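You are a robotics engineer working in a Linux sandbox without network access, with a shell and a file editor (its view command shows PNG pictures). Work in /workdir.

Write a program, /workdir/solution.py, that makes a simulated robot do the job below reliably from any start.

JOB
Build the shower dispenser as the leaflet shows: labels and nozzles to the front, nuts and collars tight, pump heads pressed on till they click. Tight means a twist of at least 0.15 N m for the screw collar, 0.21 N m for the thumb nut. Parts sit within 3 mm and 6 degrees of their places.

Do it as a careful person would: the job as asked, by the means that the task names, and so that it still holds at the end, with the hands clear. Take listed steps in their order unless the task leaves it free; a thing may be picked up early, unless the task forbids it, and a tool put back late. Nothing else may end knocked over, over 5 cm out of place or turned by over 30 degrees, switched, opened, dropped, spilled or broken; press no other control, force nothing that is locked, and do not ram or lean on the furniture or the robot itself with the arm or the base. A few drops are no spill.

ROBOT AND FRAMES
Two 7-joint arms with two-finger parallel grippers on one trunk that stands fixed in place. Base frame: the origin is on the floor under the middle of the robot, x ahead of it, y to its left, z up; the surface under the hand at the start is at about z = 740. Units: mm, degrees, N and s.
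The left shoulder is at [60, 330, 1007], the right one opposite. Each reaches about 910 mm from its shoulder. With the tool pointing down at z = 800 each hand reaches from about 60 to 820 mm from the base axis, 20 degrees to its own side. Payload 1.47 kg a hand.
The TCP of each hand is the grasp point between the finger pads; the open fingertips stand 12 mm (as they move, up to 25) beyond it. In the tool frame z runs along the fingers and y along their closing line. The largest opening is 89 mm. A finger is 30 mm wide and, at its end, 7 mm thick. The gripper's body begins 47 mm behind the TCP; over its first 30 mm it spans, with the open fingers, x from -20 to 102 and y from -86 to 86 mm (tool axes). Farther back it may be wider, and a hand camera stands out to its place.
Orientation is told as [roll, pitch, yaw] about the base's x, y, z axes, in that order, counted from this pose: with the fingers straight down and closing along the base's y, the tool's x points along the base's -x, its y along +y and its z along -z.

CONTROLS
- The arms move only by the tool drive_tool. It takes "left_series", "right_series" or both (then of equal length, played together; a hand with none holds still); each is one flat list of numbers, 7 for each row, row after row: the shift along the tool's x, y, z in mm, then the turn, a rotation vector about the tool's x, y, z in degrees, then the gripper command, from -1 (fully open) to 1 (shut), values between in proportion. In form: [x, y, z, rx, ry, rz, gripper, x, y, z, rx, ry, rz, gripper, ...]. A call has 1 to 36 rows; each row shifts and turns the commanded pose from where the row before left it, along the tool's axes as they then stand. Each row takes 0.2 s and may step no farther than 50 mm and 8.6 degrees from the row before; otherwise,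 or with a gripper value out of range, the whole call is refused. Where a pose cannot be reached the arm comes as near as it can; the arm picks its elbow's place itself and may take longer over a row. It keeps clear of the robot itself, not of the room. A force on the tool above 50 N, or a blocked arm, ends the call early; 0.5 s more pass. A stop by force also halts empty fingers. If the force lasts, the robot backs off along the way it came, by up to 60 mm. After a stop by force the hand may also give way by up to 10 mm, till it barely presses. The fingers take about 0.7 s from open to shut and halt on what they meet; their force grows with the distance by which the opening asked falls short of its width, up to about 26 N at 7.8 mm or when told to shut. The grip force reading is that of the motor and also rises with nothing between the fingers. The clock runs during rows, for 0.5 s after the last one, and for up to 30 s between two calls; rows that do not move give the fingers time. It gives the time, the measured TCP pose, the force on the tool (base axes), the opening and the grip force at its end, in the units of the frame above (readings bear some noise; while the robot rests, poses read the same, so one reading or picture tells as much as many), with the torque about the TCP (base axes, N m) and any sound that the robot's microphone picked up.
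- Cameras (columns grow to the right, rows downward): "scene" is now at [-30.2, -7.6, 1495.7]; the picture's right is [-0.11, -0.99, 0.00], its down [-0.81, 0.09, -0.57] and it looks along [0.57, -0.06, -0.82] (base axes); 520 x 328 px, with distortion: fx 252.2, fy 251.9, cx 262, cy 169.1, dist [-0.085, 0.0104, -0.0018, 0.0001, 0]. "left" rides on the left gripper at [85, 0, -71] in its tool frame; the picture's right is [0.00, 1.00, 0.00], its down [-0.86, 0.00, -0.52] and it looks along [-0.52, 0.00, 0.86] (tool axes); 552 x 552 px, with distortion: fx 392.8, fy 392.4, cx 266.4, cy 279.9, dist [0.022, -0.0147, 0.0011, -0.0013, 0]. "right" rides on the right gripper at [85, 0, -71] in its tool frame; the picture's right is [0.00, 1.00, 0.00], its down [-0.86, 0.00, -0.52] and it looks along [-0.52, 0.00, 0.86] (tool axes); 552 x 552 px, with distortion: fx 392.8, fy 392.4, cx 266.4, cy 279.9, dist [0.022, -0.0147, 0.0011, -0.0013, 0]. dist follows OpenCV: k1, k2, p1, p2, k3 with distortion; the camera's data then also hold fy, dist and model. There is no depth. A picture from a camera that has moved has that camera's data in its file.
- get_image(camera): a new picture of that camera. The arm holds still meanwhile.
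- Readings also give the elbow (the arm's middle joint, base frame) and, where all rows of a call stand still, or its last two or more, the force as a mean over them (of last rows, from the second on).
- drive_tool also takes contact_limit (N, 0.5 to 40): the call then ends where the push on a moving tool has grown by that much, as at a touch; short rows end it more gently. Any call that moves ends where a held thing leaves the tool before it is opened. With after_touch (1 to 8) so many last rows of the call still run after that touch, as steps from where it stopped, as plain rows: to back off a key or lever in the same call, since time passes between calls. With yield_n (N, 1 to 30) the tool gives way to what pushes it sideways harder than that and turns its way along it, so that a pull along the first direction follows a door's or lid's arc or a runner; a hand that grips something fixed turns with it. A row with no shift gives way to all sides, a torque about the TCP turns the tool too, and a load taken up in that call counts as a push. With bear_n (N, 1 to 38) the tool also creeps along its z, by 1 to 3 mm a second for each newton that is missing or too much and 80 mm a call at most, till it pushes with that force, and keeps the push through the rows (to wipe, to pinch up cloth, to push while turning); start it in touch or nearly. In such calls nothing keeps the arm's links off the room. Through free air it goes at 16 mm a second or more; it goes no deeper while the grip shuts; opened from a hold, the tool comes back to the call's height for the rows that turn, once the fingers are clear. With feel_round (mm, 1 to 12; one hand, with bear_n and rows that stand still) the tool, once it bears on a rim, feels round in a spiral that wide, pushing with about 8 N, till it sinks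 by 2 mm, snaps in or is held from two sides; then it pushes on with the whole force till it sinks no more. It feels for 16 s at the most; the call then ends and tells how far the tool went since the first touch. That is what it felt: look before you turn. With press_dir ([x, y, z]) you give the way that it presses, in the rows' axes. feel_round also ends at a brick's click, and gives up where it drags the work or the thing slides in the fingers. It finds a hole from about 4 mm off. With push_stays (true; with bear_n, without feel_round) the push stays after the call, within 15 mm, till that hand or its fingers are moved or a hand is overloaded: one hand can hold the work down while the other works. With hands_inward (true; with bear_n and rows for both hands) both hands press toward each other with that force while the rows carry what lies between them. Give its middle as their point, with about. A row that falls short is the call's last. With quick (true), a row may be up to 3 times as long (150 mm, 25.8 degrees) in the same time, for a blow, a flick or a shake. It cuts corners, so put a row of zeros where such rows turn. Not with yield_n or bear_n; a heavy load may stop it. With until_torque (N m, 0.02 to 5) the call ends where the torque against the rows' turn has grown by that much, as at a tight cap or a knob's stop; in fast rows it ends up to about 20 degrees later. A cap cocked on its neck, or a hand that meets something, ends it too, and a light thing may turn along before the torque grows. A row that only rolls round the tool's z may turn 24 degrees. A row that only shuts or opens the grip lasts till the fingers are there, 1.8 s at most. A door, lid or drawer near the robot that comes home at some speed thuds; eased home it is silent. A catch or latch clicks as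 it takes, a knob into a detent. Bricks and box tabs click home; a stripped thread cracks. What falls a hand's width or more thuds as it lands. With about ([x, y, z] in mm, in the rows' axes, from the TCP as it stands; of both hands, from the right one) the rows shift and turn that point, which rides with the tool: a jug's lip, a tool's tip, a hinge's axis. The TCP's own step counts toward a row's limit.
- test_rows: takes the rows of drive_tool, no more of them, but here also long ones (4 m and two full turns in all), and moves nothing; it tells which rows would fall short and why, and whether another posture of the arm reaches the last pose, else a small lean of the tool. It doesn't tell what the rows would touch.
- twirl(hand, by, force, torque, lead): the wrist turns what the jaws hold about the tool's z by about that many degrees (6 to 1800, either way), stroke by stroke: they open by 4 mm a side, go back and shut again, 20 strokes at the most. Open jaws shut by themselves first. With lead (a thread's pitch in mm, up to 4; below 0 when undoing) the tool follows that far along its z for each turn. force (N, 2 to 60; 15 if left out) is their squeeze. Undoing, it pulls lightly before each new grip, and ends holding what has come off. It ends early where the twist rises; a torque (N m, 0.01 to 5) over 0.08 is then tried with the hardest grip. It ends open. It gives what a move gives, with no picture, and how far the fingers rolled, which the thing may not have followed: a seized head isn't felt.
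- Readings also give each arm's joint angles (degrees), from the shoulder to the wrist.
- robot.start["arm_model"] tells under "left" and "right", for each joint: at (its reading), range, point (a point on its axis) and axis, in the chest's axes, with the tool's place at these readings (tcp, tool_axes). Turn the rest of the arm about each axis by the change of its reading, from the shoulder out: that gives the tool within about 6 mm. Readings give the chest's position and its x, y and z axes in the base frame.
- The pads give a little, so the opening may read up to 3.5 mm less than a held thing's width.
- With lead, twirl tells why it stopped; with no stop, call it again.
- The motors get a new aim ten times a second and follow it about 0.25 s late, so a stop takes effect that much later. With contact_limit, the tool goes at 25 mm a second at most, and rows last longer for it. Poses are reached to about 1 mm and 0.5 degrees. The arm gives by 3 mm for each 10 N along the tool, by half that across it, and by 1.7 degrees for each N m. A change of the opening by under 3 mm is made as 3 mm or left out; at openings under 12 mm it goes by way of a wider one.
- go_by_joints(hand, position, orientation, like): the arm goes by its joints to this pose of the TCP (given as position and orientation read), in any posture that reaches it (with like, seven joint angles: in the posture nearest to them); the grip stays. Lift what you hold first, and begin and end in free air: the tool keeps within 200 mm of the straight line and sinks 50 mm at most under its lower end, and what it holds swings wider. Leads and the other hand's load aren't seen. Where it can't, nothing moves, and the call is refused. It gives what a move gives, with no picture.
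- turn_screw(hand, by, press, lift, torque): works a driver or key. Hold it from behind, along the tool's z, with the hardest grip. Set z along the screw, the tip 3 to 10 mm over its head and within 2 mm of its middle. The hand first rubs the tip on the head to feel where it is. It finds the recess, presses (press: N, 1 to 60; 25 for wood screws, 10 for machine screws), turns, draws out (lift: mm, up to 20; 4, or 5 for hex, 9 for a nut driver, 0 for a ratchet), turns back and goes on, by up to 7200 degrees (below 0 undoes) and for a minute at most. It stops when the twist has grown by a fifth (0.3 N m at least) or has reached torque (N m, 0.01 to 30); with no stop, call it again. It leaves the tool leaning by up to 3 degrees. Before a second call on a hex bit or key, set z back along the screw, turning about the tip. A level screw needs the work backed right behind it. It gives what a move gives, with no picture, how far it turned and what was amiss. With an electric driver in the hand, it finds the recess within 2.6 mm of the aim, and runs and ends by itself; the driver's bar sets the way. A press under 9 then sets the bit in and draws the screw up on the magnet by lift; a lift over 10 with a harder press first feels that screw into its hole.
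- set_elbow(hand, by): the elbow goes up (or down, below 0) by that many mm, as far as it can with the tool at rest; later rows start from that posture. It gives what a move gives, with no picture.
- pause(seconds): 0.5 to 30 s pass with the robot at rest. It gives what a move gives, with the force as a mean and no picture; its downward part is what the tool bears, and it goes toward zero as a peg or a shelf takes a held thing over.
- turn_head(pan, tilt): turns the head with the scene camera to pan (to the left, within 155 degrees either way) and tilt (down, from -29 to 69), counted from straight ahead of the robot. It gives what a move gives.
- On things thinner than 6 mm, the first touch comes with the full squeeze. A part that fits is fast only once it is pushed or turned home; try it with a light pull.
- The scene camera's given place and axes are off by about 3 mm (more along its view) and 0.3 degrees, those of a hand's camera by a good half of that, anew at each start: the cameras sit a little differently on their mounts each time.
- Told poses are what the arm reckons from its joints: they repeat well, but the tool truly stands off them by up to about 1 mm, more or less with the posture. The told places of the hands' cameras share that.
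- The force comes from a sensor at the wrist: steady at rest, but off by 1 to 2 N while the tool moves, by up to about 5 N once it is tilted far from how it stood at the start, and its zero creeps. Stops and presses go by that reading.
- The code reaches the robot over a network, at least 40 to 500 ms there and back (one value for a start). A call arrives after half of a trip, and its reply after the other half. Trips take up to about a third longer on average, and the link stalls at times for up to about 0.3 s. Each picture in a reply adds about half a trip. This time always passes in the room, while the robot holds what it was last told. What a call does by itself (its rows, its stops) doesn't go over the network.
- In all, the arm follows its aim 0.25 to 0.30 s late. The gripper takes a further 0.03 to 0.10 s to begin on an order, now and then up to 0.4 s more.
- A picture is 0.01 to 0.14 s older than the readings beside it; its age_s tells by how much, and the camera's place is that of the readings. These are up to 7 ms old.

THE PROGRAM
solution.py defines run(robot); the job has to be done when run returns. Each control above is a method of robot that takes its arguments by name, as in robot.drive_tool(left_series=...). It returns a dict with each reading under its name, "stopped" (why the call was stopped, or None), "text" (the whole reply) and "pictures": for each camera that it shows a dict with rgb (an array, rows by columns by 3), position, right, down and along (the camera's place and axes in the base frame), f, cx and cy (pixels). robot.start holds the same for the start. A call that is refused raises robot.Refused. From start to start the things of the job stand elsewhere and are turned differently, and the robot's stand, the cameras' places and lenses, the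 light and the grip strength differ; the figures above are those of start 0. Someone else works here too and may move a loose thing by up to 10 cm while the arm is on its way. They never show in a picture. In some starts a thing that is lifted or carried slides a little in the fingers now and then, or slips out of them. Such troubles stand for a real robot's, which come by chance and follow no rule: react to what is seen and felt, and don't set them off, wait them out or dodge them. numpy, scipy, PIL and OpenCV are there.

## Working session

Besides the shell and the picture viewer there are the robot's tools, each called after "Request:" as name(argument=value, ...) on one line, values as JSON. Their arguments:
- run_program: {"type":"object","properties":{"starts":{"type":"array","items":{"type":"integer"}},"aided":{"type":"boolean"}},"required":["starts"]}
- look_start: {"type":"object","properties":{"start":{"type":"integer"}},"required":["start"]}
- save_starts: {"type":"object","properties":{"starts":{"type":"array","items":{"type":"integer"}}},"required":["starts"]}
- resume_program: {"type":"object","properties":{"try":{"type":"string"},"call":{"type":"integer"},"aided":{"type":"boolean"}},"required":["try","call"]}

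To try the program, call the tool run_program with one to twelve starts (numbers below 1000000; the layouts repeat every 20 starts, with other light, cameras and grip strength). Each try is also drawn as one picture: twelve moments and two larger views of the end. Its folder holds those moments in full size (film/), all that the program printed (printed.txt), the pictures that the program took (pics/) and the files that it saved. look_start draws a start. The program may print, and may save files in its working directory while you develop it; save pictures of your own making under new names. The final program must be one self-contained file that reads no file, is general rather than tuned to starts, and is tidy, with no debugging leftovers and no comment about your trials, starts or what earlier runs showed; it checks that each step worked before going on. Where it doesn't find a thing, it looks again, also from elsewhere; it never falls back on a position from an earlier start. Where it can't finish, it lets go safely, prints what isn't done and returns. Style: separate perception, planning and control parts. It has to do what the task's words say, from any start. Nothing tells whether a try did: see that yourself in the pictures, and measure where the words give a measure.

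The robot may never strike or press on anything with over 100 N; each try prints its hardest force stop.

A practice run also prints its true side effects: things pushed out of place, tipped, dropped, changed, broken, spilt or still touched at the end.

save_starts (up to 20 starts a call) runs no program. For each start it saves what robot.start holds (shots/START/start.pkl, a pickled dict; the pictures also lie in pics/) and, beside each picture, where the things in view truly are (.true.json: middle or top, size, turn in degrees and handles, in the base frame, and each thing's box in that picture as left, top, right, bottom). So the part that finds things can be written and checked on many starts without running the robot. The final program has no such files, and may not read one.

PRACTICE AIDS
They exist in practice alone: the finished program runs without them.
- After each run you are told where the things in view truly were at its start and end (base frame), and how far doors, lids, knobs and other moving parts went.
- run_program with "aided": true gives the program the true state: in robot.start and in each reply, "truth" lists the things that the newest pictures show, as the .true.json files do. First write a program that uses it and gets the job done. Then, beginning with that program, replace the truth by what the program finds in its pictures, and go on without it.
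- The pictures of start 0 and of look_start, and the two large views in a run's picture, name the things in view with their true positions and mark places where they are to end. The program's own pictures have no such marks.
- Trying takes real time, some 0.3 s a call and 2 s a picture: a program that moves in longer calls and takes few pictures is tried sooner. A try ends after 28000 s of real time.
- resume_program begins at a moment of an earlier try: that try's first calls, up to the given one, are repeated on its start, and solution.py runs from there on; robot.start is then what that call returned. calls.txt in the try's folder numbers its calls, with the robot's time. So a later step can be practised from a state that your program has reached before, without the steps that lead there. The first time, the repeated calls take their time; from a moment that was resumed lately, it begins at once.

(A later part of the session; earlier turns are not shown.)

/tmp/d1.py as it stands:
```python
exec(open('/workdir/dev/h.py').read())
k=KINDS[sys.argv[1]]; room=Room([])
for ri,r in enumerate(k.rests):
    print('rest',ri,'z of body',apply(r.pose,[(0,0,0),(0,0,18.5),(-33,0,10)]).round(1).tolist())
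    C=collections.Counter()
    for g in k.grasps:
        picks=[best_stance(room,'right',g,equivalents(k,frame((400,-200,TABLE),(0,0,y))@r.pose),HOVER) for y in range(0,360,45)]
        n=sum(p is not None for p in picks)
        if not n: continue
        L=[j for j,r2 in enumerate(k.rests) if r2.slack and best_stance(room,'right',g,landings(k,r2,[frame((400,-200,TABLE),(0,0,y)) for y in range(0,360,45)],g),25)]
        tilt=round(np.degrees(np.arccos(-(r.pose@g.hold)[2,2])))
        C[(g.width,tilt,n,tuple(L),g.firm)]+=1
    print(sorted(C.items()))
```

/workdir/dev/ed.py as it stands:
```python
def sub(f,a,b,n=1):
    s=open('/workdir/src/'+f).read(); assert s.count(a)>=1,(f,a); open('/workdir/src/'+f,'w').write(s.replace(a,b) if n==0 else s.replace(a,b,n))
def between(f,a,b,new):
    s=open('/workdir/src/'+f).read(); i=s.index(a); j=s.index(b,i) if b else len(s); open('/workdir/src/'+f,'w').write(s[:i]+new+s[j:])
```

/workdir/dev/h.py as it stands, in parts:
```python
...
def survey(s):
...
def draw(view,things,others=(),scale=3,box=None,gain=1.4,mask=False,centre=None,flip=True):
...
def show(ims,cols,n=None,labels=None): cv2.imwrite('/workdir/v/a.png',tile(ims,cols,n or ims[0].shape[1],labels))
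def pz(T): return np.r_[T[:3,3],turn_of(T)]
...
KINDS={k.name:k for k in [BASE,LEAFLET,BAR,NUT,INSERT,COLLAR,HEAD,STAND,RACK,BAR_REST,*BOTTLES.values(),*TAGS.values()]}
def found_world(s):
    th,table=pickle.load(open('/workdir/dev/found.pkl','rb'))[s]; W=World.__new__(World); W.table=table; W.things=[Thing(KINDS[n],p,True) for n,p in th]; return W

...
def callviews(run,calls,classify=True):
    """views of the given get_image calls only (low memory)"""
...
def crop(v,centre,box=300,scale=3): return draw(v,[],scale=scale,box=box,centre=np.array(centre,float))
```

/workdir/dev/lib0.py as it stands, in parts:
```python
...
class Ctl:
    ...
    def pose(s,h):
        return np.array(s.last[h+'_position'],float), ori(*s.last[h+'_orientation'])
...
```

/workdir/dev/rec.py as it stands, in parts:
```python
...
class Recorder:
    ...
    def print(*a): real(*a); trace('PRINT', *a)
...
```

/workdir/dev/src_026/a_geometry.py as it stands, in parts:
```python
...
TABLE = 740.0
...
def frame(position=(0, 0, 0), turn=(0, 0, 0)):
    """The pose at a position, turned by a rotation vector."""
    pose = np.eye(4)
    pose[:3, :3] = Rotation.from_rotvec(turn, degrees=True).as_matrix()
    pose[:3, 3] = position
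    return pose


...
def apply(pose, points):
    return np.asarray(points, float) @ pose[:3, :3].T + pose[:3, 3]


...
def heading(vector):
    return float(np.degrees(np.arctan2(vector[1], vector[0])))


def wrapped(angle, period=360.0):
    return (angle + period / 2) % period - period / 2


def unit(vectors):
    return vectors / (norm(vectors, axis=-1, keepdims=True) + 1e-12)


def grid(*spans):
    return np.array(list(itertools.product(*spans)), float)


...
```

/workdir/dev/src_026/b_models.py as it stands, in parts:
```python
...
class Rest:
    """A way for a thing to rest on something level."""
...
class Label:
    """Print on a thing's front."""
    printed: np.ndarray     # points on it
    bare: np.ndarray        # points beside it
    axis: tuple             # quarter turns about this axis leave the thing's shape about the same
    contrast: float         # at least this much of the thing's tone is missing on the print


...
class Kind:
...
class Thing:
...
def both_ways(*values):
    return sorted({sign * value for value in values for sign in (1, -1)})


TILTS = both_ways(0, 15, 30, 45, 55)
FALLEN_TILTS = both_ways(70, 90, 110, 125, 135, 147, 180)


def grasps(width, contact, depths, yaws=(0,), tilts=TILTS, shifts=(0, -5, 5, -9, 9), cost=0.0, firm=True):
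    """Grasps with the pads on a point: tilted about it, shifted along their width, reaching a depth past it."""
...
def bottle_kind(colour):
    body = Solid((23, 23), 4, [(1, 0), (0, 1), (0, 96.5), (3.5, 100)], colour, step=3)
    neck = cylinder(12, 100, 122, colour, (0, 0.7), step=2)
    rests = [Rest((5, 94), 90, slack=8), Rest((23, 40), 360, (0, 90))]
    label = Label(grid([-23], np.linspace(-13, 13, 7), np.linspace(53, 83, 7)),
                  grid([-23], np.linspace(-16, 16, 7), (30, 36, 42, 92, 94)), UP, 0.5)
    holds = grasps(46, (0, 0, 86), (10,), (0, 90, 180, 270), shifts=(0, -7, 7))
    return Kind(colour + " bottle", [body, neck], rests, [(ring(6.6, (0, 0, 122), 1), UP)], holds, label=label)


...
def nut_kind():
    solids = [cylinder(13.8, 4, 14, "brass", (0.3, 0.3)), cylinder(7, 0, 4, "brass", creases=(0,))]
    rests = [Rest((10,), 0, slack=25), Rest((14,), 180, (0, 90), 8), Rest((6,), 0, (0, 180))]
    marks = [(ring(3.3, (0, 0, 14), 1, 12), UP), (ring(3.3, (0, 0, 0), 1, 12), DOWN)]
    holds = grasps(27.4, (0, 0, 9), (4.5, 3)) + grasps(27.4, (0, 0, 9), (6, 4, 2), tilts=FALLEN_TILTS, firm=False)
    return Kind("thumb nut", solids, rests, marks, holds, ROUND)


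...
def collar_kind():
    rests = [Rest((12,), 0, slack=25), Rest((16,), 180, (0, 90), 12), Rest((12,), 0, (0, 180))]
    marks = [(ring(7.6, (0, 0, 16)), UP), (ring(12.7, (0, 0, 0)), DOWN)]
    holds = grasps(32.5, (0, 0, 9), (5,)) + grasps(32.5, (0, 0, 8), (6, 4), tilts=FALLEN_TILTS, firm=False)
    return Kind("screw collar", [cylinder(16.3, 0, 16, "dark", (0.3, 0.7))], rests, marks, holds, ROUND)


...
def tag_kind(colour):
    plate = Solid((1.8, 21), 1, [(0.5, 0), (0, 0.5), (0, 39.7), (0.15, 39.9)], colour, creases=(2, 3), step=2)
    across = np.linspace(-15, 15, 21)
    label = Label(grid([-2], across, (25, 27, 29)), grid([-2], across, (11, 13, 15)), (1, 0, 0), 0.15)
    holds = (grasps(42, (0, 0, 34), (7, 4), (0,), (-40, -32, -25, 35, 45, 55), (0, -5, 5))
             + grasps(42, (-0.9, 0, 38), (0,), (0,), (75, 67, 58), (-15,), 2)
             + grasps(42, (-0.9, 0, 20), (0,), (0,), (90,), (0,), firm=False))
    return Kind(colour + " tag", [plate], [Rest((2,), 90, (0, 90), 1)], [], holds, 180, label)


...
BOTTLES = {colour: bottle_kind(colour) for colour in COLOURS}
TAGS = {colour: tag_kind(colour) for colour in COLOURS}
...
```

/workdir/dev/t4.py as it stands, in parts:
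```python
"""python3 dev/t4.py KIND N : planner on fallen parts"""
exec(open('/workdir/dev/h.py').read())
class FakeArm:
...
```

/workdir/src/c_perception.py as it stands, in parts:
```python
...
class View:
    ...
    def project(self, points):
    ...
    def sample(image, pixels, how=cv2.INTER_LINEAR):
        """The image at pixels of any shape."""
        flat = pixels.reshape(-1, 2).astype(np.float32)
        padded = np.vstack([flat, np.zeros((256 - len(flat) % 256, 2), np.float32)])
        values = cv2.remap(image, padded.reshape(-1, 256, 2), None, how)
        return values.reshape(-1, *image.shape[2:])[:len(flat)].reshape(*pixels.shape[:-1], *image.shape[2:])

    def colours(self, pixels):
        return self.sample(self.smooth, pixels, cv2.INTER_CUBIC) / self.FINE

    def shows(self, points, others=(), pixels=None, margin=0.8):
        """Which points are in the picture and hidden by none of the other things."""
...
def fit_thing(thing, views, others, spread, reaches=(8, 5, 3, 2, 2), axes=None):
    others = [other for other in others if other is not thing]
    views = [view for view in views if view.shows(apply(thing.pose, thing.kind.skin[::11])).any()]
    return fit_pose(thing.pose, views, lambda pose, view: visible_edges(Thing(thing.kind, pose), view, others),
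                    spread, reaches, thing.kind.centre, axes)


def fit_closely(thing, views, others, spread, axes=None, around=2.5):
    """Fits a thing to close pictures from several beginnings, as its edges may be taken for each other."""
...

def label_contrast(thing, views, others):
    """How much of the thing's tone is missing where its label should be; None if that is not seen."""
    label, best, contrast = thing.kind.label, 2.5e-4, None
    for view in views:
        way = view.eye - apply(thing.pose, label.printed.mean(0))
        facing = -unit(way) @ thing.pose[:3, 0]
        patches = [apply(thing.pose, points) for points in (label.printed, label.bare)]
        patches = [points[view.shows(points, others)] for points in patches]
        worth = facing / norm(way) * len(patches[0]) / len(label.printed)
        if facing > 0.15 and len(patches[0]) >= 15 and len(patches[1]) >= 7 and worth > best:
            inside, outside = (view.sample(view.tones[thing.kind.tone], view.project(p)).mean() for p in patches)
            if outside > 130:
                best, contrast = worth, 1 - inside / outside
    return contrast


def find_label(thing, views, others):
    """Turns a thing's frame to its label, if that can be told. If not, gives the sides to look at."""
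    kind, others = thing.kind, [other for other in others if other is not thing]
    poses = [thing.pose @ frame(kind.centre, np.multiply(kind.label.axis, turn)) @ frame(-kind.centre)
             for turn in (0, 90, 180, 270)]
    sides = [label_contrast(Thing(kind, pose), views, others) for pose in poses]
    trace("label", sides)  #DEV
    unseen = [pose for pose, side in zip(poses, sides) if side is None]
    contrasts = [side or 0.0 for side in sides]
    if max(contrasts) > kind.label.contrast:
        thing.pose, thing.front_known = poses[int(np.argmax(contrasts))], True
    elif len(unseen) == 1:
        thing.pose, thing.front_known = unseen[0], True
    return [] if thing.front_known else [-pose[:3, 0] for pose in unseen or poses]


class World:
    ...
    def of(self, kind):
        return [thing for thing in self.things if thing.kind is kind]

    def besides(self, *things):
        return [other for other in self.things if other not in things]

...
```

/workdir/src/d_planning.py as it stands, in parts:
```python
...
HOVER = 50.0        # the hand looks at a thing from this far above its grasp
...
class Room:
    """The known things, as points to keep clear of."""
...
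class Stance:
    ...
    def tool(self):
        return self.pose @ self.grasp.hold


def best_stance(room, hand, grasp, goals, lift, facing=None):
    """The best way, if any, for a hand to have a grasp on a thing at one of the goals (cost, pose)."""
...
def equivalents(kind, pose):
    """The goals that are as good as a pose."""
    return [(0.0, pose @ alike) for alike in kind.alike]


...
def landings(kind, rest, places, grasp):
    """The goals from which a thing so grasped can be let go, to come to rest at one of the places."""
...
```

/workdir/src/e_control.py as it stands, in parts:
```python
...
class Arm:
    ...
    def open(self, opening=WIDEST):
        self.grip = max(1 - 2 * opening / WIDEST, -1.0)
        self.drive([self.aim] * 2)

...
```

```bash
cd /workdir; cat > /tmp/e.py <<'E'
exec(open('/workdir/dev/ed.py').read())
B='b_models.py'
between(B,'''    rests = [Rest((13, 18), 360, slack=33)''','''    return Kind("pump head"''','''    rests = [Rest((13, 18), 360, slack=33), *(Rest((4, 11), 360, (side, -14), 10) for side in (90, -90)),
             Rest((11,), 360, (0, 90), 18), Rest((8, 18), 360, (180, 0), 5)]
    holds = (grasps(22, (0, 0, 9.5), (6, 4), (0, 180))
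             + grasps(22, (0, 0, 9.5), (6, 4), (-15, 15, 165, 195), TILTS[1:-1], cost=1.5)
             + grasps(22, (0, 0, 7), (6, 3), (0, 180), FALLEN_TILTS, firm=False)
             + grasps(6.6, (-27, 0, 12), (4,), (0, 180), [*TILTS[1:-1], 180], (0, -4, 4), 9, False)
             + grasps(18.5, (0, 0, 0), (0,), firm=False)[:0]
             + grasps(44.6, (-11.3, 0, 12.8), (4.4,), (90, 270), both_ways(0, 20, 40, 180), both_ways(0, 5, 9), 10, False))
    for side in (1, -1):
        holds += grasps(43.7, (-12.25, -side * 3.75, 12.5), (3.2, 2.3), (90 - side * 14, 270 - side * 14),
                        both_ways(60, 75, 90, 105, 120), both_ways(0, 6, 11.5, 12.6), 4, False)
''')
E
python3 /tmp/e.py; python3 /tmp/d1.py "pump head" | tail -8;  for k in "thumb nut" "screw collar" "pump insert" "blue tag" "blue bottle" "locking bar"; do echo $k; python3 /tmp/d1.py "$k" | grep -v '^rest' | tail -n +2; done
```

```text
rest 0 z of body [[11.3, 0.0, 0.0], [11.3, 0.0, 18.5], [-21.7, 0.0, 10.0]]
[((6.6, 0, 8, (0,), False), 2), ((6.6, 0, 8, (0, 3), False), 2), ((6.6, 15, 8, (0,), False), 6), ((6.6, 15, 8, (0, 3), False), 2), ((6.6, 30, 8, (0,), False), 2), ((6.6, 30, 8, (0, 3), False), 4), ((6.6, 45, 6, (0, 3), False), 1), ((22, 0, 7, (0,), True), 40), ((22, 0, 8, (0,), True), 18), ((22, 0, 8, (0, 3), True), 2), ((22, 15, 7, (0,), True), 37), ((22, 15, 7, (0, 3), True), 2), ((22, 15, 8, (0,), True), 17), ((22, 15, 8, (0, 3), True), 4), ((22, 30, 7, (0,), True), 17), ((22, 30, 7, (0, 3), True), 1), ((22, 30, 8, (0,), True), 14), ((22, 30, 8, (0, 3), True), 4), ((22, 45, 6, (0,), True), 4), ((22, 45, 7, (0,), True), 2), ((22, 45, 7, (0, 3), True), 4), ((22, 45, 8, (0, 3), True), 2), ((22, 55, 6, (0,), True), 2), ((22, 55, 8, (0, 3), True), 2), ((43.7, 60, 6, (0,), False), 6), ((43.7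, 60, 6, (0, 1), False), 6), ((43.7, 60, 6, (0, 2), False), 6), ((44.6, 0, 8, (0,), False), 10), ((44.6, 20, 8, (0,), False), 14), ((44.6, 20, 8, (0, 1), False), 1), ((44.6, 20, 8, (0, 2), False), 1), ((44.6, 40, 8, (0,), False), 6)]
rest 1 z of body [[11.0, 9.2, 10.9], [11.0, -9.2, 10.9], [-21.0, -0.8, 2.9]]
thumb nut
[((27.4, 0, 8, (1,), False), 15), ((27.4, 20, 8, (0, 1), False), 1), ((27.4, 20, 8, (1,), False), 27), ((27.4, 35, 8, (0, 1), True), 6), ((27.4, 35, 8, (1,), False), 8), ((27.4, 45, 8, (0, 1), True), 5), ((27.4, 60, 6, (0, 1), True), 2), ((27.4, 60, 8, (0, 1), True), 2), ((27.4, 123, 6, (1,), False), 4), ((27.4, 123, 8, (1,), False), 2), ((27.4, 135, 8, (1,), False), 7), ((27.4, 145, 8, (0, 1), True), 6), ((27.4, 145, 8, (1,), False), 8), ((27.4, 160, 8, (0, 1), False), 13), ((27.4, 160, 8, (1,), False), 15), ((27.4, 180, 8, (0, 1), False), 10), ((27.4, 180, 8, (1,), False), 5)]
[((27.4, 0, 8, (), False), 20)]
screw collar
[((32.5, 0, 8, (1,), False), 10), ((32.5, 20, 8, (0, 1), False), 2), ((32.5, 20, 8, (1,), False), 18), ((32.5, 35, 8, (0, 1), True), 4), ((32.5, 35, 8, (1,), False), 7), ((32.5, 45, 8, (0, 1), True), 3), ((32.5, 60, 6, (0, 1), True), 2), ((32.5, 60, 8, (0, 1), True), 1), ((32.5, 123, 6, (1,), False), 3), ((32.5, 123, 8, (1,), False), 2), ((32.5, 135, 8, (1,), False), 6), ((32.5, 145, 8, (0, 1), True), 4), ((32.5, 145, 8, (1,), False), 7), ((32.5, 160, 8, (0, 1), False), 10), ((32.5, 160, 8, (1,), False), 10), ((32.5, 180, 8, (0, 1), False), 8), ((32.5, 180, 8, (1,), False), 2)]
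[((32.5, 0, 8, (), False), 20), ((32.5, 33, 8, (), False), 1), ((32.5, 33, 8, (1,), False), 1), ((32.5, 45, 8, (1,), False), 1), ((32.5, 55, 8, (1,), False), 1)]
pump insert
blue tag
blue bottle
[((46, 35, 8, (0,), True), 6), ((46, 45, 6, (0,), True), 2), ((46, 60, 6, (0,), True), 2)]
locking bar
[((40, 0, 8, (1,), True), 1)]/tmp/d1.py:11: RuntimeWarning: invalid value encountered in arccos
  tilt=round(np.degrees(np.arccos(-(r.pose@g.hold)[2,2])))
Traceback (most recent call last):
  File "/tmp/d1.py", line 11, in <module>
    tilt=round(np.degrees(np.arccos(-(r.pose@g.hold)[2,2])))
ValueError: cannot convert float NaN to integer
```

```bash
cd /workdir; cat > dev/cov.py <<'E'
"""per kind and rest: grasps feasible in the open, and the rests they can land in"""
exec(open('/workdir/dev/h.py').read())
room=Room([])
for name in sys.argv[1].split(','):
  k=KINDS[name]; print(name,len(k.grasps))
  for ri,r in enumerate(k.rests):
    C=collections.defaultdict(list)
    for g in k.grasps:
        picks=[best_stance(room,'right',g,equivalents(k,frame((400,-200,TABLE),(0,0,y))@r.pose),HOVER) for y in range(0,360,90)]
        picks=[p for p in picks if p]
        if not picks: continue
        tilt=round(np.degrees(np.arccos(np.clip(-picks[0].tool[2,2],-1,1))))*int(np.sign(picks[0].tool[2,0]+1e-6))
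        C['any'].append((g.width,tilt))
        if g.firm: C['firm'].append((g.width,tilt))
        for j,r2 in enumerate(k.rests):
            s=r2.slack and best_stance(room,'right',g,landings(k,r2,[frame((400,-200,TABLE),(0,0,y)) for y in range(0,360,90)],g),25)
            if s: C[j].append((g.width,tilt))
    print('  rest',ri,' | '.join(f"{j}:{len(v)} "+' '.join(f"{w}{sorted({t for ww,t in v if ww==w})}".replace(' ','') for w in sorted({x[0] for x in v})) for j,v in C.items()))
E
python3 dev/cov.py "pump head,thumb nut,screw collar,pump insert,blue tag,blue bottle,locking bar"
```

```text
pump head 1212
  rest 0 any:241 6.6[-30,-15,0,15,30,45] 22[-30,-15,0,15,30,45,55] 43.7[60] 44.6[-40,-20,0,20,40] | firm:172 22[-30,-15,0,15,30,45,55] | 0:241 6.6[-30,-15,0,15,30,45] 22[-30,-15,0,15,30,45,55] 43.7[60] 44.6[-40,-20,0,20,40] | 3:30 6.6[-30,-15,0,30,45] 22[-30,-15,0,45,55] | 1:7 43.7[60] 44.6[-20] | 2:7 43.7[60] 44.6[-20]
  rest 1 any:40 43.7[-30,-15,0,15,30] | 0:16 43.7[-30,-15,0,15,30] | 1:40 43.7[-30,-15,0,15,30]
  rest 2 any:40 43.7[-30,-15,0,15,30] | 2:40 43.7[-30,-15,0,15,30] | 0:16 43.7[-30,-15,0,15,30]
  rest 3 any:78 6.6[-45,45,60,75] 22[-35,-20,0,20,35,45,57,60] | firm:11 22[-35,35,45,60] | 0:42 6.6[-45,45,60,75] 22[-35,-20,0,20,35,45,60] | 3:78 6.6[-45,45,60,75] 22[-35,-20,0,20,35,45,57,60] | 4:10 22[-35,-20,45,57]
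  rest 4 any:112 6.6[0] 22[-33,0,33,45,55] 43.7[60] 44.6[0] | 4:112 6.6[0] 22[-33,0,33,45,55] 43.7[60] 44.6[0] | 3:22 6.6[0] 22[-33,0,33,45,55] | 1:4 43.7[60] | 2:4 43.7[60]
thumb nut 300
  rest 0 any:34 27.4[-30,-15,0,15,30,45,55] | firm:34 27.4[-30,-15,0,15,30,45,55] | 0:34 27.4[-30,-15,0,15,30,45,55] | 1:10 27.4[-30,-15,45,55]
  rest 1 any:136 27.4[-35,-20,0,20,35,45,57,58,60] | firm:21 27.4[-35,35,45,60] | 0:45 27.4[-35,-20,0,20,35,45,60] | 1:136 27.4[-35,-20,0,20,35,45,57,58,60]
  rest 2 any:20 27.4[0]
screw collar 185
  rest 0 any:13 32.5[-30,-15,0,15,30,45,55] | firm:13 32.5[-30,-15,0,15,30,45,55] | 0:13 32.5[-30,-15,0,15,30,45,55] | 1:5 32.5[-30,-15,45,55]
  rest 1 any:99 32.5[-35,-20,0,20,35,45,57,58,60] | firm:14 32.5[-35,35,45,60] | 0:34 32.5[-35,-20,0,20,35,45,60] | 1:99 32.5[-35,-20,0,20,35,45,57,58,60]
  rest 2 any:24 32.5[-33,0,33,45,55] | 1:3 32.5[-33,45,55]
pump insert 117
  rest 0 any:27 8[-39,-29,29,39,54] 12[-15,-5,5,15] | 0:27 8[-39,-29,29,39,54] 12[-15,-5,5,15] | firm:15 8[-39,-29,29,39,54]
blue tag 40
  rest 0 any:4 42[-32,-23,-15,0] | 0:4 42[-32,-23,-15,0] | firm:3 42[-32,-23,-15]
blue bottle 108
  rest 0 any:108 46[-55,-45,-30,-15,0,15,30,45,55] | firm:108 46[-55,-45,-30,-15,0,15,30,45,55] | 0:108 46[-55,-45,-30,-15,0,15,30,45,55]
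  rest 1 any:10 46[-35,35,45,60] | firm:10 46[-35,35,45,60] | 0:10 46[-35,35,45,60]
locking bar 6
  rest 0 any:6 40[-10,0,10] | firm:6 40[-10,0,10] | 1:6 40[-10,0,10]
  rest 1 any:1 40[0] | firm:1 40[0] | 1:1 40[0]
```

```bash
cd /workdir; cat > /tmp/e.py <<'E'
exec(open('/workdir/dev/ed.py').read())
B='b_models.py'
sub(B,'''             + grasps(18.5, (0, 0, 0), (0,), firm=False)[:0]
''','')
sub(B,'''FALLEN_TILTS = both_ways(70, 90, 110, 125, 135, 147, 180)
''','''FALLEN = {"tilts": both_ways(70, 90, 110, 125, 135, 147, 160) + [180], "shifts": both_ways(0, 5, 9, 12), "firm": False}
''')
sub(B,"grasps(22, (0, 0, 7), (6, 3), (0, 180), FALLEN_TILTS, firm=False)","grasps(22, (0, 0, 7), (6, 3), (0, 180), **FALLEN)")
sub(B,"grasps(27.4, (0, 0, 9), (6, 4, 2), tilts=FALLEN_TILTS, firm=False)","grasps(27.4, (0, 0, 8), (6, 4, 2), **FALLEN)")
sub(B,"grasps(32.5, (0, 0, 8), (6, 4), tilts=FALLEN_TILTS, firm=False)","grasps(32.5, (0, 0, 7), (6, 4), **FALLEN)")
sub(B,"Rest((6,), 0, (0, 180))]","Rest((6,), 0, (0, 180), 5)]")
sub(B,"Rest((12,), 0, (0, 180))]","Rest((12,), 0, (0, 180), 5)]")
sub(B,"Rest((23, 40), 360, (0, 90))]","Rest((23, 40), 360, (0, 90), 5)]")
sub(B,'''    holds = grasps(46, (0, 0, 86), (10,), (0, 90, 180, 270), shifts=(0, -7, 7))
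''','''    holds = (grasps(46, (0, 0, 86), (10,), (0, 90, 180, 270), shifts=(0, -7, 7))
             + grasps(46, (0, 0, 52), (8,), (0, 90, 180, 270), (90, -90), (0, -25, 25), firm=False))
''')
E
python3 /tmp/e.py; python3 dev/cov.py "thumb nut,screw collar,blue bottle"; time python3 dev/t4.py head,nut,collar "range(30)" v
```

```text
thumb nut 405
  rest 0 any:34 27.4[-30,-15,0,15,30,45,55] | firm:34 27.4[-30,-15,0,15,30,45,55] | 0:34 27.4[-30,-15,0,15,30,45,55] | 1:10 27.4[-30,-15,45,55]
  rest 1 any:180 27.4[-35,-20,0,20,35,45,57,58,60] | firm:21 27.4[-35,35,45,60] | 0:49 27.4[-35,-20,0,20,35,45,60] | 1:180 27.4[-35,-20,0,20,35,45,57,58,60] | 2:18 27.4[-35,-20,45,57,58]
  rest 2 any:30 27.4[-33,-20,0,20,33,45,55] | 2:30 27.4[-33,-20,0,20,33,45,55] | 1:8 27.4[-33,-20,45,55]
screw collar 255
  rest 0 any:13 32.5[-30,-15,0,15,30,45,55] | firm:13 32.5[-30,-15,0,15,30,45,55] | 0:13 32.5[-30,-15,0,15,30,45,55] | 1:5 32.5[-30,-15,45,55]
  rest 1 any:133 32.5[-35,-20,0,20,35,45,57,58,60,70] | firm:14 32.5[-35,35,45,60] | 0:40 32.5[-35,-20,0,20,35,45,60] | 1:133 32.5[-35,-20,0,20,35,45,57,58,60,70] | 2:25 32.5[-35,-20,45,57,58,70]
  rest 2 any:36 32.5[-33,-20,0,20,33,45,55] | 2:36 32.5[-33,-20,0,20,33,45,55] | 1:14 32.5[-33,-20,45,55]
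blue bottle 132
  rest 0 any:112 46[-55,-45,-30,-15,0,15,30,45,55,90] | firm:108 46[-55,-45,-30,-15,0,15,30,45,55] | 0:112 46[-55,-45,-30,-15,0,15,30,45,55,90] | 1:19 46[-55,-45,-30,-15,45,55,90]
  rest 1 any:16 46[-35,0,35,45,60] | firm:10 46[-35,35,45,60] | 0:12 46[-35,0,35,45,60] | 1:16 46[-35,0,35,45,60]
head 29 / 30
0 rest0 474,-75 gap 8 r5 3s | 1 rest0 429,-81 gap 21 r1 0s | 2 rest0 482,-150 gap 2 R0:9 r0 9s | 4 rest1 289,-28 gap 30 R0:18 r1 6s | 5 rest1 374,-202 gap 30 R0:18 r1 6s | 6 rest2 627,388 gap 30 R0:18 r0 5s | 7 rest2 410,106 gap 30 R0:18 r0 5s | 8 rest2 566,264 gap 30 R0:24 l1 5s | 9 rest3 323,46 gap 30 r7 2s | 10 rest3 240,-138 gap 30 l9 0s | 11 rest3 414,258 gap 30 l9 1s | 12 rest4 359,248 gap 30 R3:12 l10 20s | 13 rest4 564,-685 gap 30 R3:11 l7 18s | 14 rest4 636,-236 gap 18 R1:21 R0:18 r1 33s | 15 rest0 252,-228 gap 30 l0 0s | 16 rest0 355,-235 gap 30 r2 0s | 17 rest0 487,-10 gap 8 r2 1s | 18 rest1 413,-165 gap 30 R0:18 r1 5s | 19 rest1 321,88 gap 24 R0:18 r0 6s | 20 rest1 421,179 gap 24 R0:17 l2 8s | 21 rest2 549,237 gap 30 R0:18 r1 5s | 22 rest2 308,-279 gap 30 R0:18 r1 6s | 23 rest2 408,-405 gap 30 R0:26 r1 4s | 24 rest3 324,57 gap 11 r7 2s | 25 rest3 465,226 gap 30 R0:15 l0 8s | 26 rest3 661,216 gap 7 l13 1s | 27 rest4 362,-194 gap 30 R3:11 r7 20s | 28 rest4 328,25 gap 30 R3:11 r7 17s | 29 rest4 368,9 gap 14 R3:15 l8 28s
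3 rest1 585,-486 gap 18 !! 37s
nut 30 / 30
0 rest0 474,-75 gap 16 r0 0s | 1 rest0 548,106 gap 2 r2 3s | 2 rest0 482,-150 gap 9 r0 0s | 3 rest1 585,-486 gap 25 r7 0s | 4 rest1 289,-28 gap 20 l17 8s | 5 rest1 545,360 gap 30 l7 1s | 6 rest2 627,388 gap 30 R1:15 r9 19s | 7 rest2 410,106 gap 30 R1:15 r17 36s | 8 rest2 566,264 gap 30 R1:15 r13 28s | 9 rest0 323,46 gap 30 l0 0s | 10 rest0 240,-138 gap 7 l1 1s | 11 rest0 414,258 gap 30 l0 1s | 12 rest1 359,248 gap 30 l8 1s | 13 rest1 564,-685 gap 30 r12 7s | 14 rest1 636,-236 gap 17 r14 5s | 15 rest2 252,-228 gap 30 R1:15 l8 16s | 16 rest2 355,-235 gap 30 R1:15 l9 24s | 17 rest2 487,-10 gap 14 R1:16 l9 24s | 18 rest0 413,-165 gap 24 r0 0s | 19 rest0 321,88 gap 26 r0 0s | 20 rest0 421,179 gap 25 r0 1s | 21 rest1 549,237 gap 30 l9 2s | 22 rest1 308,-279 gap 23 r27 4s | 23 rest1 408,-405 gap 30 r9 5s | 24 rest2 324,57 gap 11 R1:15 l9 45s | 25 rest2 465,226 gap 30 R1:15 r11 20s | 26 rest2 661,216 gap 8 R1:15 r9 18s | 27 rest0 411,98 gap 28 l0 0s | 28 rest0 328,25 gap 30 r0 0s | 29 rest0 368,9 gap 10 l0 0s
collar 30 / 30
0 rest0 474,-75 gap 14 r0 0s | 1 rest0 429,-81 gap 15 r0 0s | 2 rest0 482,-150 gap 7 r0 0s | 3 rest1 585,-486 gap 26 r5 0s | 4 rest1 289,-28 gap 18 l15 6s | 5 rest1 374,-202 gap 30 l4 2s | 6 rest2 627,388 gap 30 R1:12 r6 14s | 7 rest2 410,106 gap 27 R1:13 l14 26s | 8 rest2 566,264 gap 30 R1:12 r17 18s | 9 rest0 323,46 gap 30 l0 0s | 10 rest0 240,-138 gap 4 l1 1s | 11 rest0 414,258 gap 30 l0 1s | 12 rest1 359,248 gap 30 l5 1s | 13 rest1 564,-685 gap 30 r8 1s | 14 rest1 636,-236 gap 16 r9 1s | 15 rest2 252,-228 gap 30 R1:13 r5 12s | 16 rest2 355,-235 gap 30 R1:13 r4 12s | 17 rest2 487,-10 gap 11 R1:13 l4 19s | 18 rest0 413,-165 gap 22 r0 0s | 19 rest0 321,88 gap 24 l0 0s | 20 rest0 421,179 gap 22 r0 1s | 21 rest1 549,237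 gap 30 l7 1s | 22 rest1 308,-279 gap 30 r16 5s | 23 rest1 408,-405 gap 30 r6 0s | 24 rest2 324,57 gap 9 R1:12 l7 22s | 25 rest2 465,226 gap 30 R1:12 r7 13s | 26 rest2 661,216 gap 6 R1:12 r6 14s | 27 rest0 362,-194 gap 30 r0 0s | 28 rest0 328,25 gap 30 l0 0s | 29 rest0 368,9 gap 8 l0 0s
real	6m14.312s
user	11m44.016s
sys	0m0.171s
```

```bash
cd /workdir; time python3 dev/t4.py insert,tag,bottle,bar "range(20)" v
```

```text
insert 20 / 20
0 rest0 446,209 gap 20 r8 3s | 1 rest0 429,-81 gap 18 l8 3s | 2 rest0 659,167 gap 30 R0:7 l7 10s | 3 rest0 311,-41 gap 10 l11 2s | 4 rest0 289,-28 gap 18 l10 2s | 5 rest0 545,360 gap 30 l10 3s | 6 rest0 627,388 gap 30 l8 1s | 7 rest0 410,106 gap 24 l9 2s | 8 rest0 566,264 gap 30 l8 2s | 9 rest0 323,46 gap 30 r8 3s | 10 rest0 369,293 gap 27 r8 2s | 11 rest0 414,258 gap 30 l10 2s | 12 rest0 538,-179 gap 6 l20 3s | 13 rest0 564,-685 gap 30 r14 3s | 14 rest0 521,188 gap 16 l8 1s | 15 rest0 252,-228 gap 17 l15 5s | 16 rest0 355,-235 gap 30 r9 1s | 17 rest0 632,201 gap 25 R0:16 l17 11s | 18 rest0 413,-165 gap 7 R0:10 l9 12s | 19 rest0 321,88 gap 24 l9 1s
tag 18 / 20
1 rest0 429,-81 gap 3 r19 1s | 2 rest0 659,167 gap 30 R0:8 l22 2s | 3 rest0 585,-486 gap 14 r19 0s | 4 rest0 289,-28 gap 30 r22 1s | 5 rest0 374,-202 gap 30 r19 1s | 6 rest0 627,388 gap 30 l19 0s | 7 rest0 410,106 gap 19 l26 1s | 8 rest0 566,264 gap 30 l19 0s | 9 rest0 323,46 gap 30 l19 1s | 10 rest0 240,-138 gap 30 r20 1s | 11 rest0 414,258 gap 30 l20 0s | 12 rest0 359,248 gap 30 l19 0s | 13 rest0 564,-685 gap 30 R0:8 l19 3s | 14 rest0 636,-236 gap 14 r22 0s | 15 rest0 252,-228 gap 30 r20 1s | 16 rest0 355,-235 gap 30 r21 0s | 18 rest0 413,-165 gap 30 R0:8 r19 3s | 19 rest0 321,88 gap 11 l20 1s
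0 rest0 474,-75 gap 8 !! 6s
17 rest0 632,201 gap 29 !! 5s
bottle 20 / 20
0 rest1 446,209 gap 9 R0:9 l5 4s | 1 rest1 375,-180 gap 15 r9 0s | 2 rest1 659,167 gap 30 R0:9 l5 4s | 3 rest1 266,631 gap 30 l8 0s | 4 rest1 524,-247 gap 24 r11 1s | 5 rest1 545,360 gap 30 l8 1s | 6 rest1 627,388 gap 30 l7 0s | 7 rest1 418,308 gap 30 r9 1s | 8 rest1 566,264 gap 30 l7 0s | 9 rest1 323,46 gap 25 r8 1s | 10 rest1 369,293 gap 23 r12 3s | 11 rest1 414,258 gap 30 l9 0s | 12 rest1 300,-207 gap 3 R0:13 l2 2s | 13 rest1 564,-685 gap 30 r11 1s | 14 rest1 521,188 gap 10 l9 1s | 15 rest1 252,-228 gap 12 l9 1s | 16 rest1 346,-60 gap 19 l7 1s | 17 rest1 632,201 gap 19 R0:9 l6 4s | 18 rest1 413,-165 gap 1 R0:9 l2 2s | 19 rest1 321,88 gap 8 l8 0s
bar 19 / 20
0 rest0 658,200 gap 30 l2 0s | 1 rest0 420,93 gap 4 r2 0s | 2 rest0 659,167 gap 4 l2 0s | 3 rest1 266,631 gap 30 l5 1s | 4 rest1 363,247 gap 2 l8 0s | 5 rest1 346,311 gap 30 l6 0s | 6 rest0 627,388 gap 30 l2 0s | 7 rest0 279,-61 gap 2 r2 0s | 8 rest0 566,264 gap 1 l2 0s | 9 rest1 339,264 gap 30 l6 0s | 10 rest1 381,-255 gap 1 r6 1s | 11 rest1 471,198 gap 15 r5 0s | 12 rest0 232,112 gap 7 l2 0s | 13 rest0 564,-685 gap 30 r2 0s | 14 rest0 601,471 gap 24 l14 1s | 15 rest1 468,265 gap 30 l5 1s | 17 rest1 554,-463 gap 30 r5 0s | 18 rest0 413,-165 gap 1 r3 0s | 19 rest0 291,328 gap 24 l6 0s
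16 rest1 599,-422 gap 6 !! 0s
real	1m10.143s
user	2m15.269s
sys	0m0.174s
```

```bash
cd /workdir; grep -n "label\|identify\|seek" runs/026_start29/trace.txt | head -20; grep -c . runs/026_start29/calls.txt; awk '$1>895 && $1<1130' runs/026_start29/calls.txt | grep get_image | awk '{printf "%s ",$1}'
```

```text
2:61 label [np.float64(0.00016087516087526232), np.float64(-0.003130982122578674), None, None]
3:69 label [np.float64(0.00016087516087526232), np.float64(-0.003130982122578674), np.float64(1.0), np.float64(0.032296971321361556)]
18:112 label [np.float64(0.0), np.float64(-0.00300864986837146), None, None]
19:120 label [np.float64(0.0), np.float64(-0.00300864986837146), np.float64(-0.0029293239897070222), np.float64(0.9961437335670464)]
34:170 label [None, np.float64(1.0), None, None]
272:971 seek blue tag 55.0 [443.6,-69.2,741.8] 90.0
273:987 identify blue tag [(81, 89, 741), (77, 89, 741), (31, 89, 763), (23, 89, 763), (1, 0, 765), (82, 89, 743), (80, 89, 743), (77, 99, 745), (38, 93, 762)]
275:987 label [np.float64(-0.025374855824682685), np.float64(-0.005002084201750856), np.float64(0.024371953505811783), np.float64(0.004907721020253053)]
276:995 label [np.float64(-0.025374855824682685), np.float64(-0.005002084201750856), np.float64(0.024371953505811783), np.float64(0.004907721020253053)]
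277:1003 label [np.float64(-0.025374855824682685), np.float64(-0.005002084201750856), np.float64(0.024371953505811783), np.float64(0.004907721020253053)]
278:1011 label [np.float64(-0.025374855824682685), np.float64(-0.005002084201750856), np.float64(0.024371953505811783), np.float64(0.004907721020253053)]
279:1019 PRINT Trouble: the label of the blue tag is not to be seen.
280:1073 seek blue tag 57.8 [443.7,-69.3,741.8] 90.0
281:1089 identify blue tag [(76, 89, 741), (63, 89, 741), (28, 89, 763), (21, 89, 763), (1, 0, 765), (84, 90, 743), (84, 89, 743), (82, 97, 745), (38, 93, 762)]
283:1089 label [np.float64(-0.030857437351027528), np.float64(-0.010409389408970293), np.float64(0.028933883264591898), np.float64(0.00974968883971783)]
284:1097 label [np.float64(-0.030857437351027528), np.float64(-0.010409389408970293), np.float64(0.028933883264591898), np.float64(0.00974968883971783)]
285:1105 label [np.float64(-0.030857437351027528), np.float64(-0.010409389408970293), np.float64(0.028933883264591898), np.float64(0.00974968883971783)]
286:1113 label [np.float64(-0.030857437351027528), np.float64(-0.010409389408970293), np.float64(0.028933883264591898), np.float64(0.00974968883971783)]
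287:1121 PRINT Trouble: the label of the blue tag is not to be seen.
288:1175 seek blue tag 52.7 [444.,-69.2,741.8] 90.0
1631
900 912 921 925 929 933 937 941 948 952 956 960 964 968 976 984 992 1000 1008 1016 1023 1027 1031 1035 1039 1043 1050 1054 1058 1062 1066 1070 1078 1086 1094 1102 1110 1118 1125 1129 
```

```bash
cd /workdir; cat > /tmp/l.py <<'E'
exec(open('/workdir/dev/h.py').read())
V=callviews('026_start29',[968,976,984,992,1000,1008,1016,900]); 
ims=[crop(v,(443.6,-69.2,741.8) if i!=900 else (474,-68,790),400,4) for i,v in V.items()]
show(ims,4,400)
E
python3 /tmp/l.py
```

```text
(no output)
```

View /workdir/v/a.png

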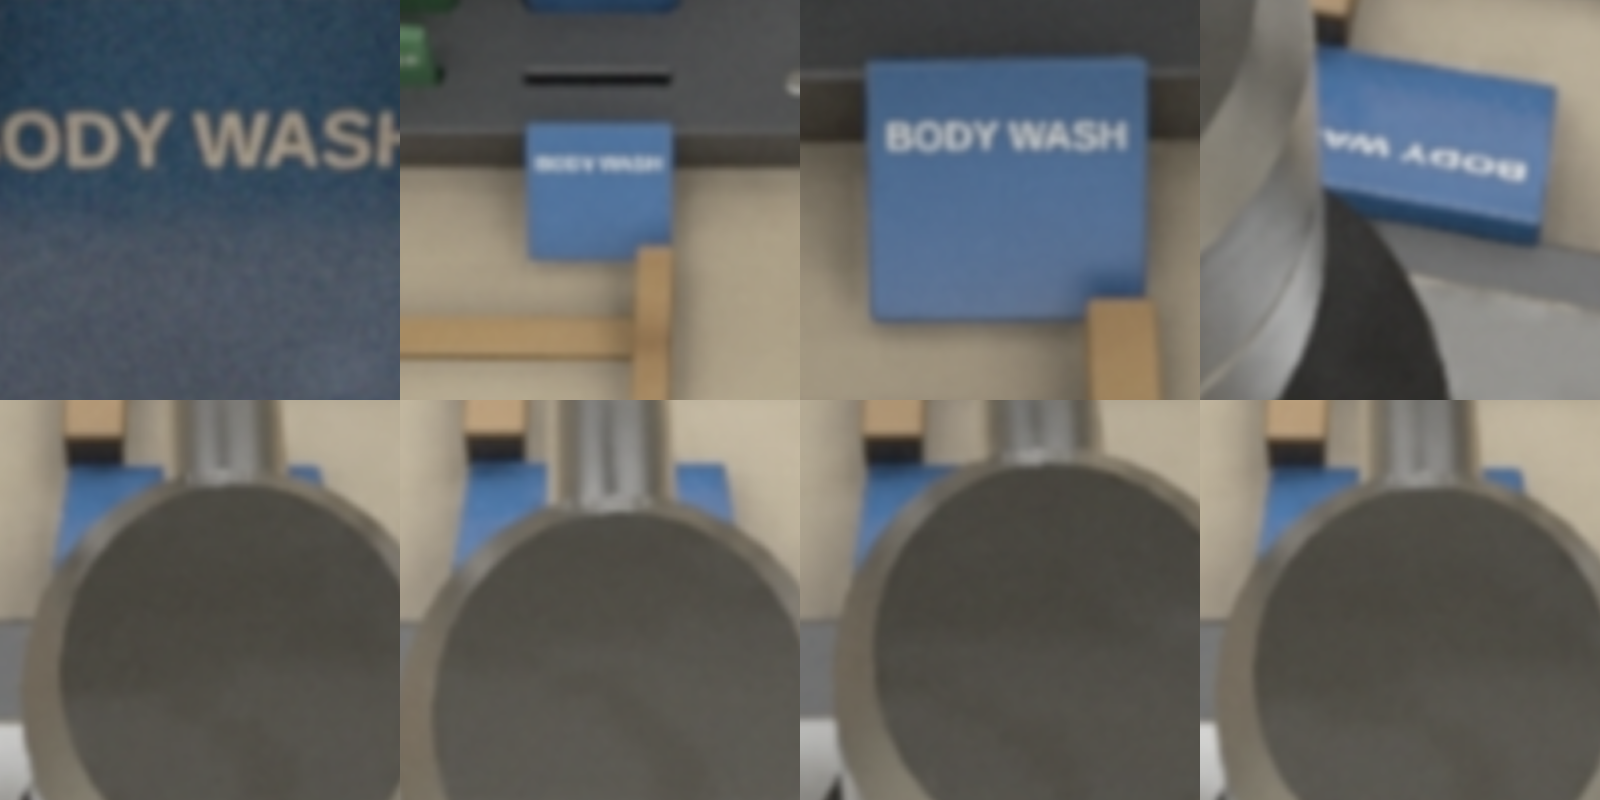

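```bash
cd /workdir; cat > /tmp/e.py <<'E'
exec(open('/workdir/dev/ed.py').read())
C='c_perception.py'; B='b_models.py'
between(C,'def label_contrast','def find_label','''def label_contrast(thing, views, others):
    """How much paler than the thing itself it is where its label should be; None if that is not seen."""
    label, best, contrast = thing.kind.label, 2.5e-4, None
    for view in views:
        way = view.eye - apply(thing.pose, label.printed.mean(0))
        facing = -unit(way) @ thing.pose[:3, 0]
        patches = [apply(thing.pose, points) for points in (label.printed, label.bare)]
        printed, bare = (view.project(points[view.shows(points, others)]) for points in patches)
        worth = facing / norm(way) * len(printed) / len(label.printed)
        is_seen = facing > 0.15 and len(printed) >= 15 and len(bare) >= 7
        if is_seen and worth > best and view.sample(view.tones[thing.kind.tone], bare).mean() > 130:
            inside, outside = (view.colours(pixels).mean(0) for pixels in (printed, bare))
            best, contrast = worth, 1 - (np.ptp(inside) / inside.max()) / (np.ptp(outside) / outside.max())
    return contrast


''')
sub(B,"grid([-2], across, (25, 27, 29)), grid([-2], across, (11, 13, 15))","grid([-2], across, (26, 27, 28, 29)), grid([-2], across, (20, 21, 34, 35))")
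sub(B,"# at least this much of the thing's tone is missing on the print","# the print is at least this much paler than the thing")
E
python3 /tmp/e.py; cat > /tmp/l.py <<'E'
exec(open('/workdir/dev/h.py').read())
V=callviews('026_start29',[921,925,929,933,937,941,948,952,956,960,964,968,976,984,992]); 
k=TAGS['blue']
for yaw in (0,90):
  t=Thing(k,frame((443.6,-69.2,TABLE),(0,0,yaw))@k.rests[0].pose); f=fit_closely(t,[V[976],V[984]],[],(3,3,1,0,0,8)); t.pose=f.pose; print(f.support,pz(t.pose))
  for i,v in V.items():
    poses=[t.pose @ frame(k.centre, np.multiply(k.label.axis, turn)) @ frame(-k.centre) for turn in (0,90,180,270)]
    s=[label_contrast(Thing(k,p),[v],[]) for p in poses]
    if s[0] is not None: print(i,int(norm(v.eye-t.centre)),np.array(s,float))
front=[];other=[]
for s in range(20):
    V,T=survey(s); W=found_world(s); V=[v for v in V if v.camera!='scene']
    for t in T:
        if t.kind in BOTTLES.values():
            f=W.of(t.kind)[0]; oth=W.besides(f)
            for turn in (0,90,180,270):
                p=f.pose@frame(turn=(0,0,turn)); isf=abs(wrapped(heading(p[:3,0])-heading(t.pose[:3,0])))<45
                for v in V:
                    c=label_contrast(Thing(t.kind,p),[v],oth)
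                    if c is not None: (front if isf else other).append(c)
print(len(front),np.percentile(front,[0,1,5,50,100]),len(other),np.percentile(other,[0,50,95,99,100]))
E
python3 /tmp/l.py
```

```text
0.5057034220532319 [425.83 -70.19 746.83   0.12  90.    -0.12]
937 443 [-1.09  0.04 -0.16  0.02]
941 494 [ 0.58  0.02 -0.    0.02]
964 412 [-0.67 -0.   -0.14  0.  ]
968 468 [ 0.49  0.   -0.   -0.  ]
976 246 [ 0.49  0.04 -0.01  0.08]
0.5043103448275862 [445.63 -88.23 742.44 -71.14  68.07  71.14]
937 446 [-0.1  -0.03 -0.07 -0.02]
941 497 [ 0.05  0.48 -0.07 -0.01]
964 416 [ 0.04  0.02  0.03 -0.02]
968 472 [ 0.02  0.32  0.03 -0.  ]
976 250 [ 0.01  0.5   0.05 -0.01]
984 246 [0.08  nan  nan 0.44]
81 [-7.31 -3.5  -0.47  0.58  0.88] 266 [-0.33 -0.01  0.06  0.29  0.67]
```

```bash
cd /workdir; cat > /tmp/e.py <<'E'
exec(open('/workdir/dev/ed.py').read())
C='c_perception.py'; B='b_models.py'
between(C,'def label_contrast','def find_label','''def label_contrast(thing, views, others):
    """How much of the thing's colour is missing where its label should be; None if that is not seen."""
    label, best, contrast = thing.kind.label, 2.5e-4, None
    for view in views:
        way = view.eye - apply(thing.pose, label.printed.mean(0))
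        facing = -unit(way) @ thing.pose[:3, 0]
        patches = [apply(thing.pose, points) for points in (label.printed, label.bare)]
        patches = [view.project(points[view.shows(points, others)]) for points in patches]
        worth = facing / norm(way) * len(patches[0]) / len(label.printed)
        if facing > 0.15 and len(patches[0]) >= 15 and len(patches[1]) >= 7 and worth > best:
            tones = [view.sample(view.tones[thing.kind.tone], pixels).mean() for pixels in patches]
            colours = [view.colours(pixels).mean(0) for pixels in patches]
            inside, outside = (tone * np.ptp(colour) / colour.max() for tone, colour in zip(tones, colours))
            if tones[1] > 130:
                best, contrast = worth, 1 - inside / outside
    return contrast


''')
sub(B,"# the print is at least this much paler than the thing","# at least this much of the thing's colour is missing on the print")
E
python3 /tmp/e.py; python3 /tmp/l.py
```

```text
0.5057034220532319 [425.83 -70.19 746.83   0.12  90.    -0.12]
937 443 [-1.12  0.04 -0.16  0.01]
941 494 [ 0.58  0.02 -0.    0.02]
964 412 [-0.69 -0.01 -0.14  0.  ]
968 468 [ 0.5  0.  -0.  -0. ]
976 246 [ 0.53  0.06 -0.01  0.09]
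0.5043103448275862 [445.63 -88.23 742.44 -71.14  68.07  71.14]
937 446 [-0.29 -0.02 -0.07 -0.02]
941 497 [ 0.05  0.48 -0.07 -0.01]
964 416 [ 0.04  0.02  0.04 -0.02]
968 472 [ 0.02  0.32  0.03 -0.  ]
976 250 [-0.    0.56  0.08 -0.01]
984 246 [0.08  nan  nan 0.48]
81 [0.99 0.99 1.   1.   1.  ] 266 [-0.67 -0.01  0.06  0.4   0.63]
```

```bash
cd /workdir; ls runs/026_start29; sed -n '268,276p' runs/026_start29/trace.txt | cut -c1-250; awk '$1>=960 && $1<=995' runs/026_start29/calls.txt | cut -c1-120 | grep get_image; cat > /tmp/l.py <<'E'
exec(open('/workdir/dev/h.py').read())
V=callviews('026_start29',[968,976,984,992]); 
k=TAGS['blue']
t=Thing(k,frame((443.6,-69.2,TABLE),(0,0,0))@k.rests[0].pose)
print([(i,v.eye) for i,v in V.items()])
f=fit_thing(t,[V[976],V[984],V[968]],[],(8,8,8,20,20,20),(20,16,10,6,4,3,2,2)); t2=Thing(k,f.pose); print(f.support,t2.centre,t2.lean)
show([draw(v,[x],scale=3,box=400) for x in (t,t2) for v in V.values()],4,400)
E
python3 /tmp/l.py
```

```text
calls.txt
film
film.png
log.pkl
pics
printed.txt
solution.py
trace.txt
908 felt stopped in row 5 (left hand): it sank and bears again, or is held from two sides; the commanded pose is now the measured one
908 touch h=-11.5 [-13.4,-1.3] [0.,1.,2.3] 
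912 confirm 0.21 107 [0.1,0.5,0.6,0.,0.,1.6]
912 PRINT Trouble: the blue tag does not sit in its place.
971 seek blue tag 55.0 [443.6,-69.2,741.8] 90.0
987 identify blue tag [(81, 89, 741), (77, 89, 741), (31, 89, 763), (23, 89, 763), (1, 0, 765), (82, 89, 743), (80, 89, 743), (77, 99, 745), (38, 93, 762)]
987 survey 23 []
987 label [np.float64(-0.025374855824682685), np.float64(-0.005002084201750856), np.float64(0.024371953505811783), np.float64(0.004907721020253053)]
995 label [np.float64(-0.025374855824682685), np.float64(-0.005002084201750856), np.float64(0.024371953505811783), np.float64(0.004907721020253053)]
960 2057.5 s get_image
964 2062.3 s get_image
968 2067.0 s get_image
976 2084.0 s get_image
984 2098.3 s get_image
992 2113.0 s get_image
[(968, array([ 214.98, -110.34, 1153.04])), (976, array([334.1 , -69.35, 966.99])), (984, array([551.05, -48.27, 963.67])), (992, array([554.8 , -71.23, 994.26]))]
0.5721925133689839 [442.99 -69.61 737.83] 107.70901318216846
```

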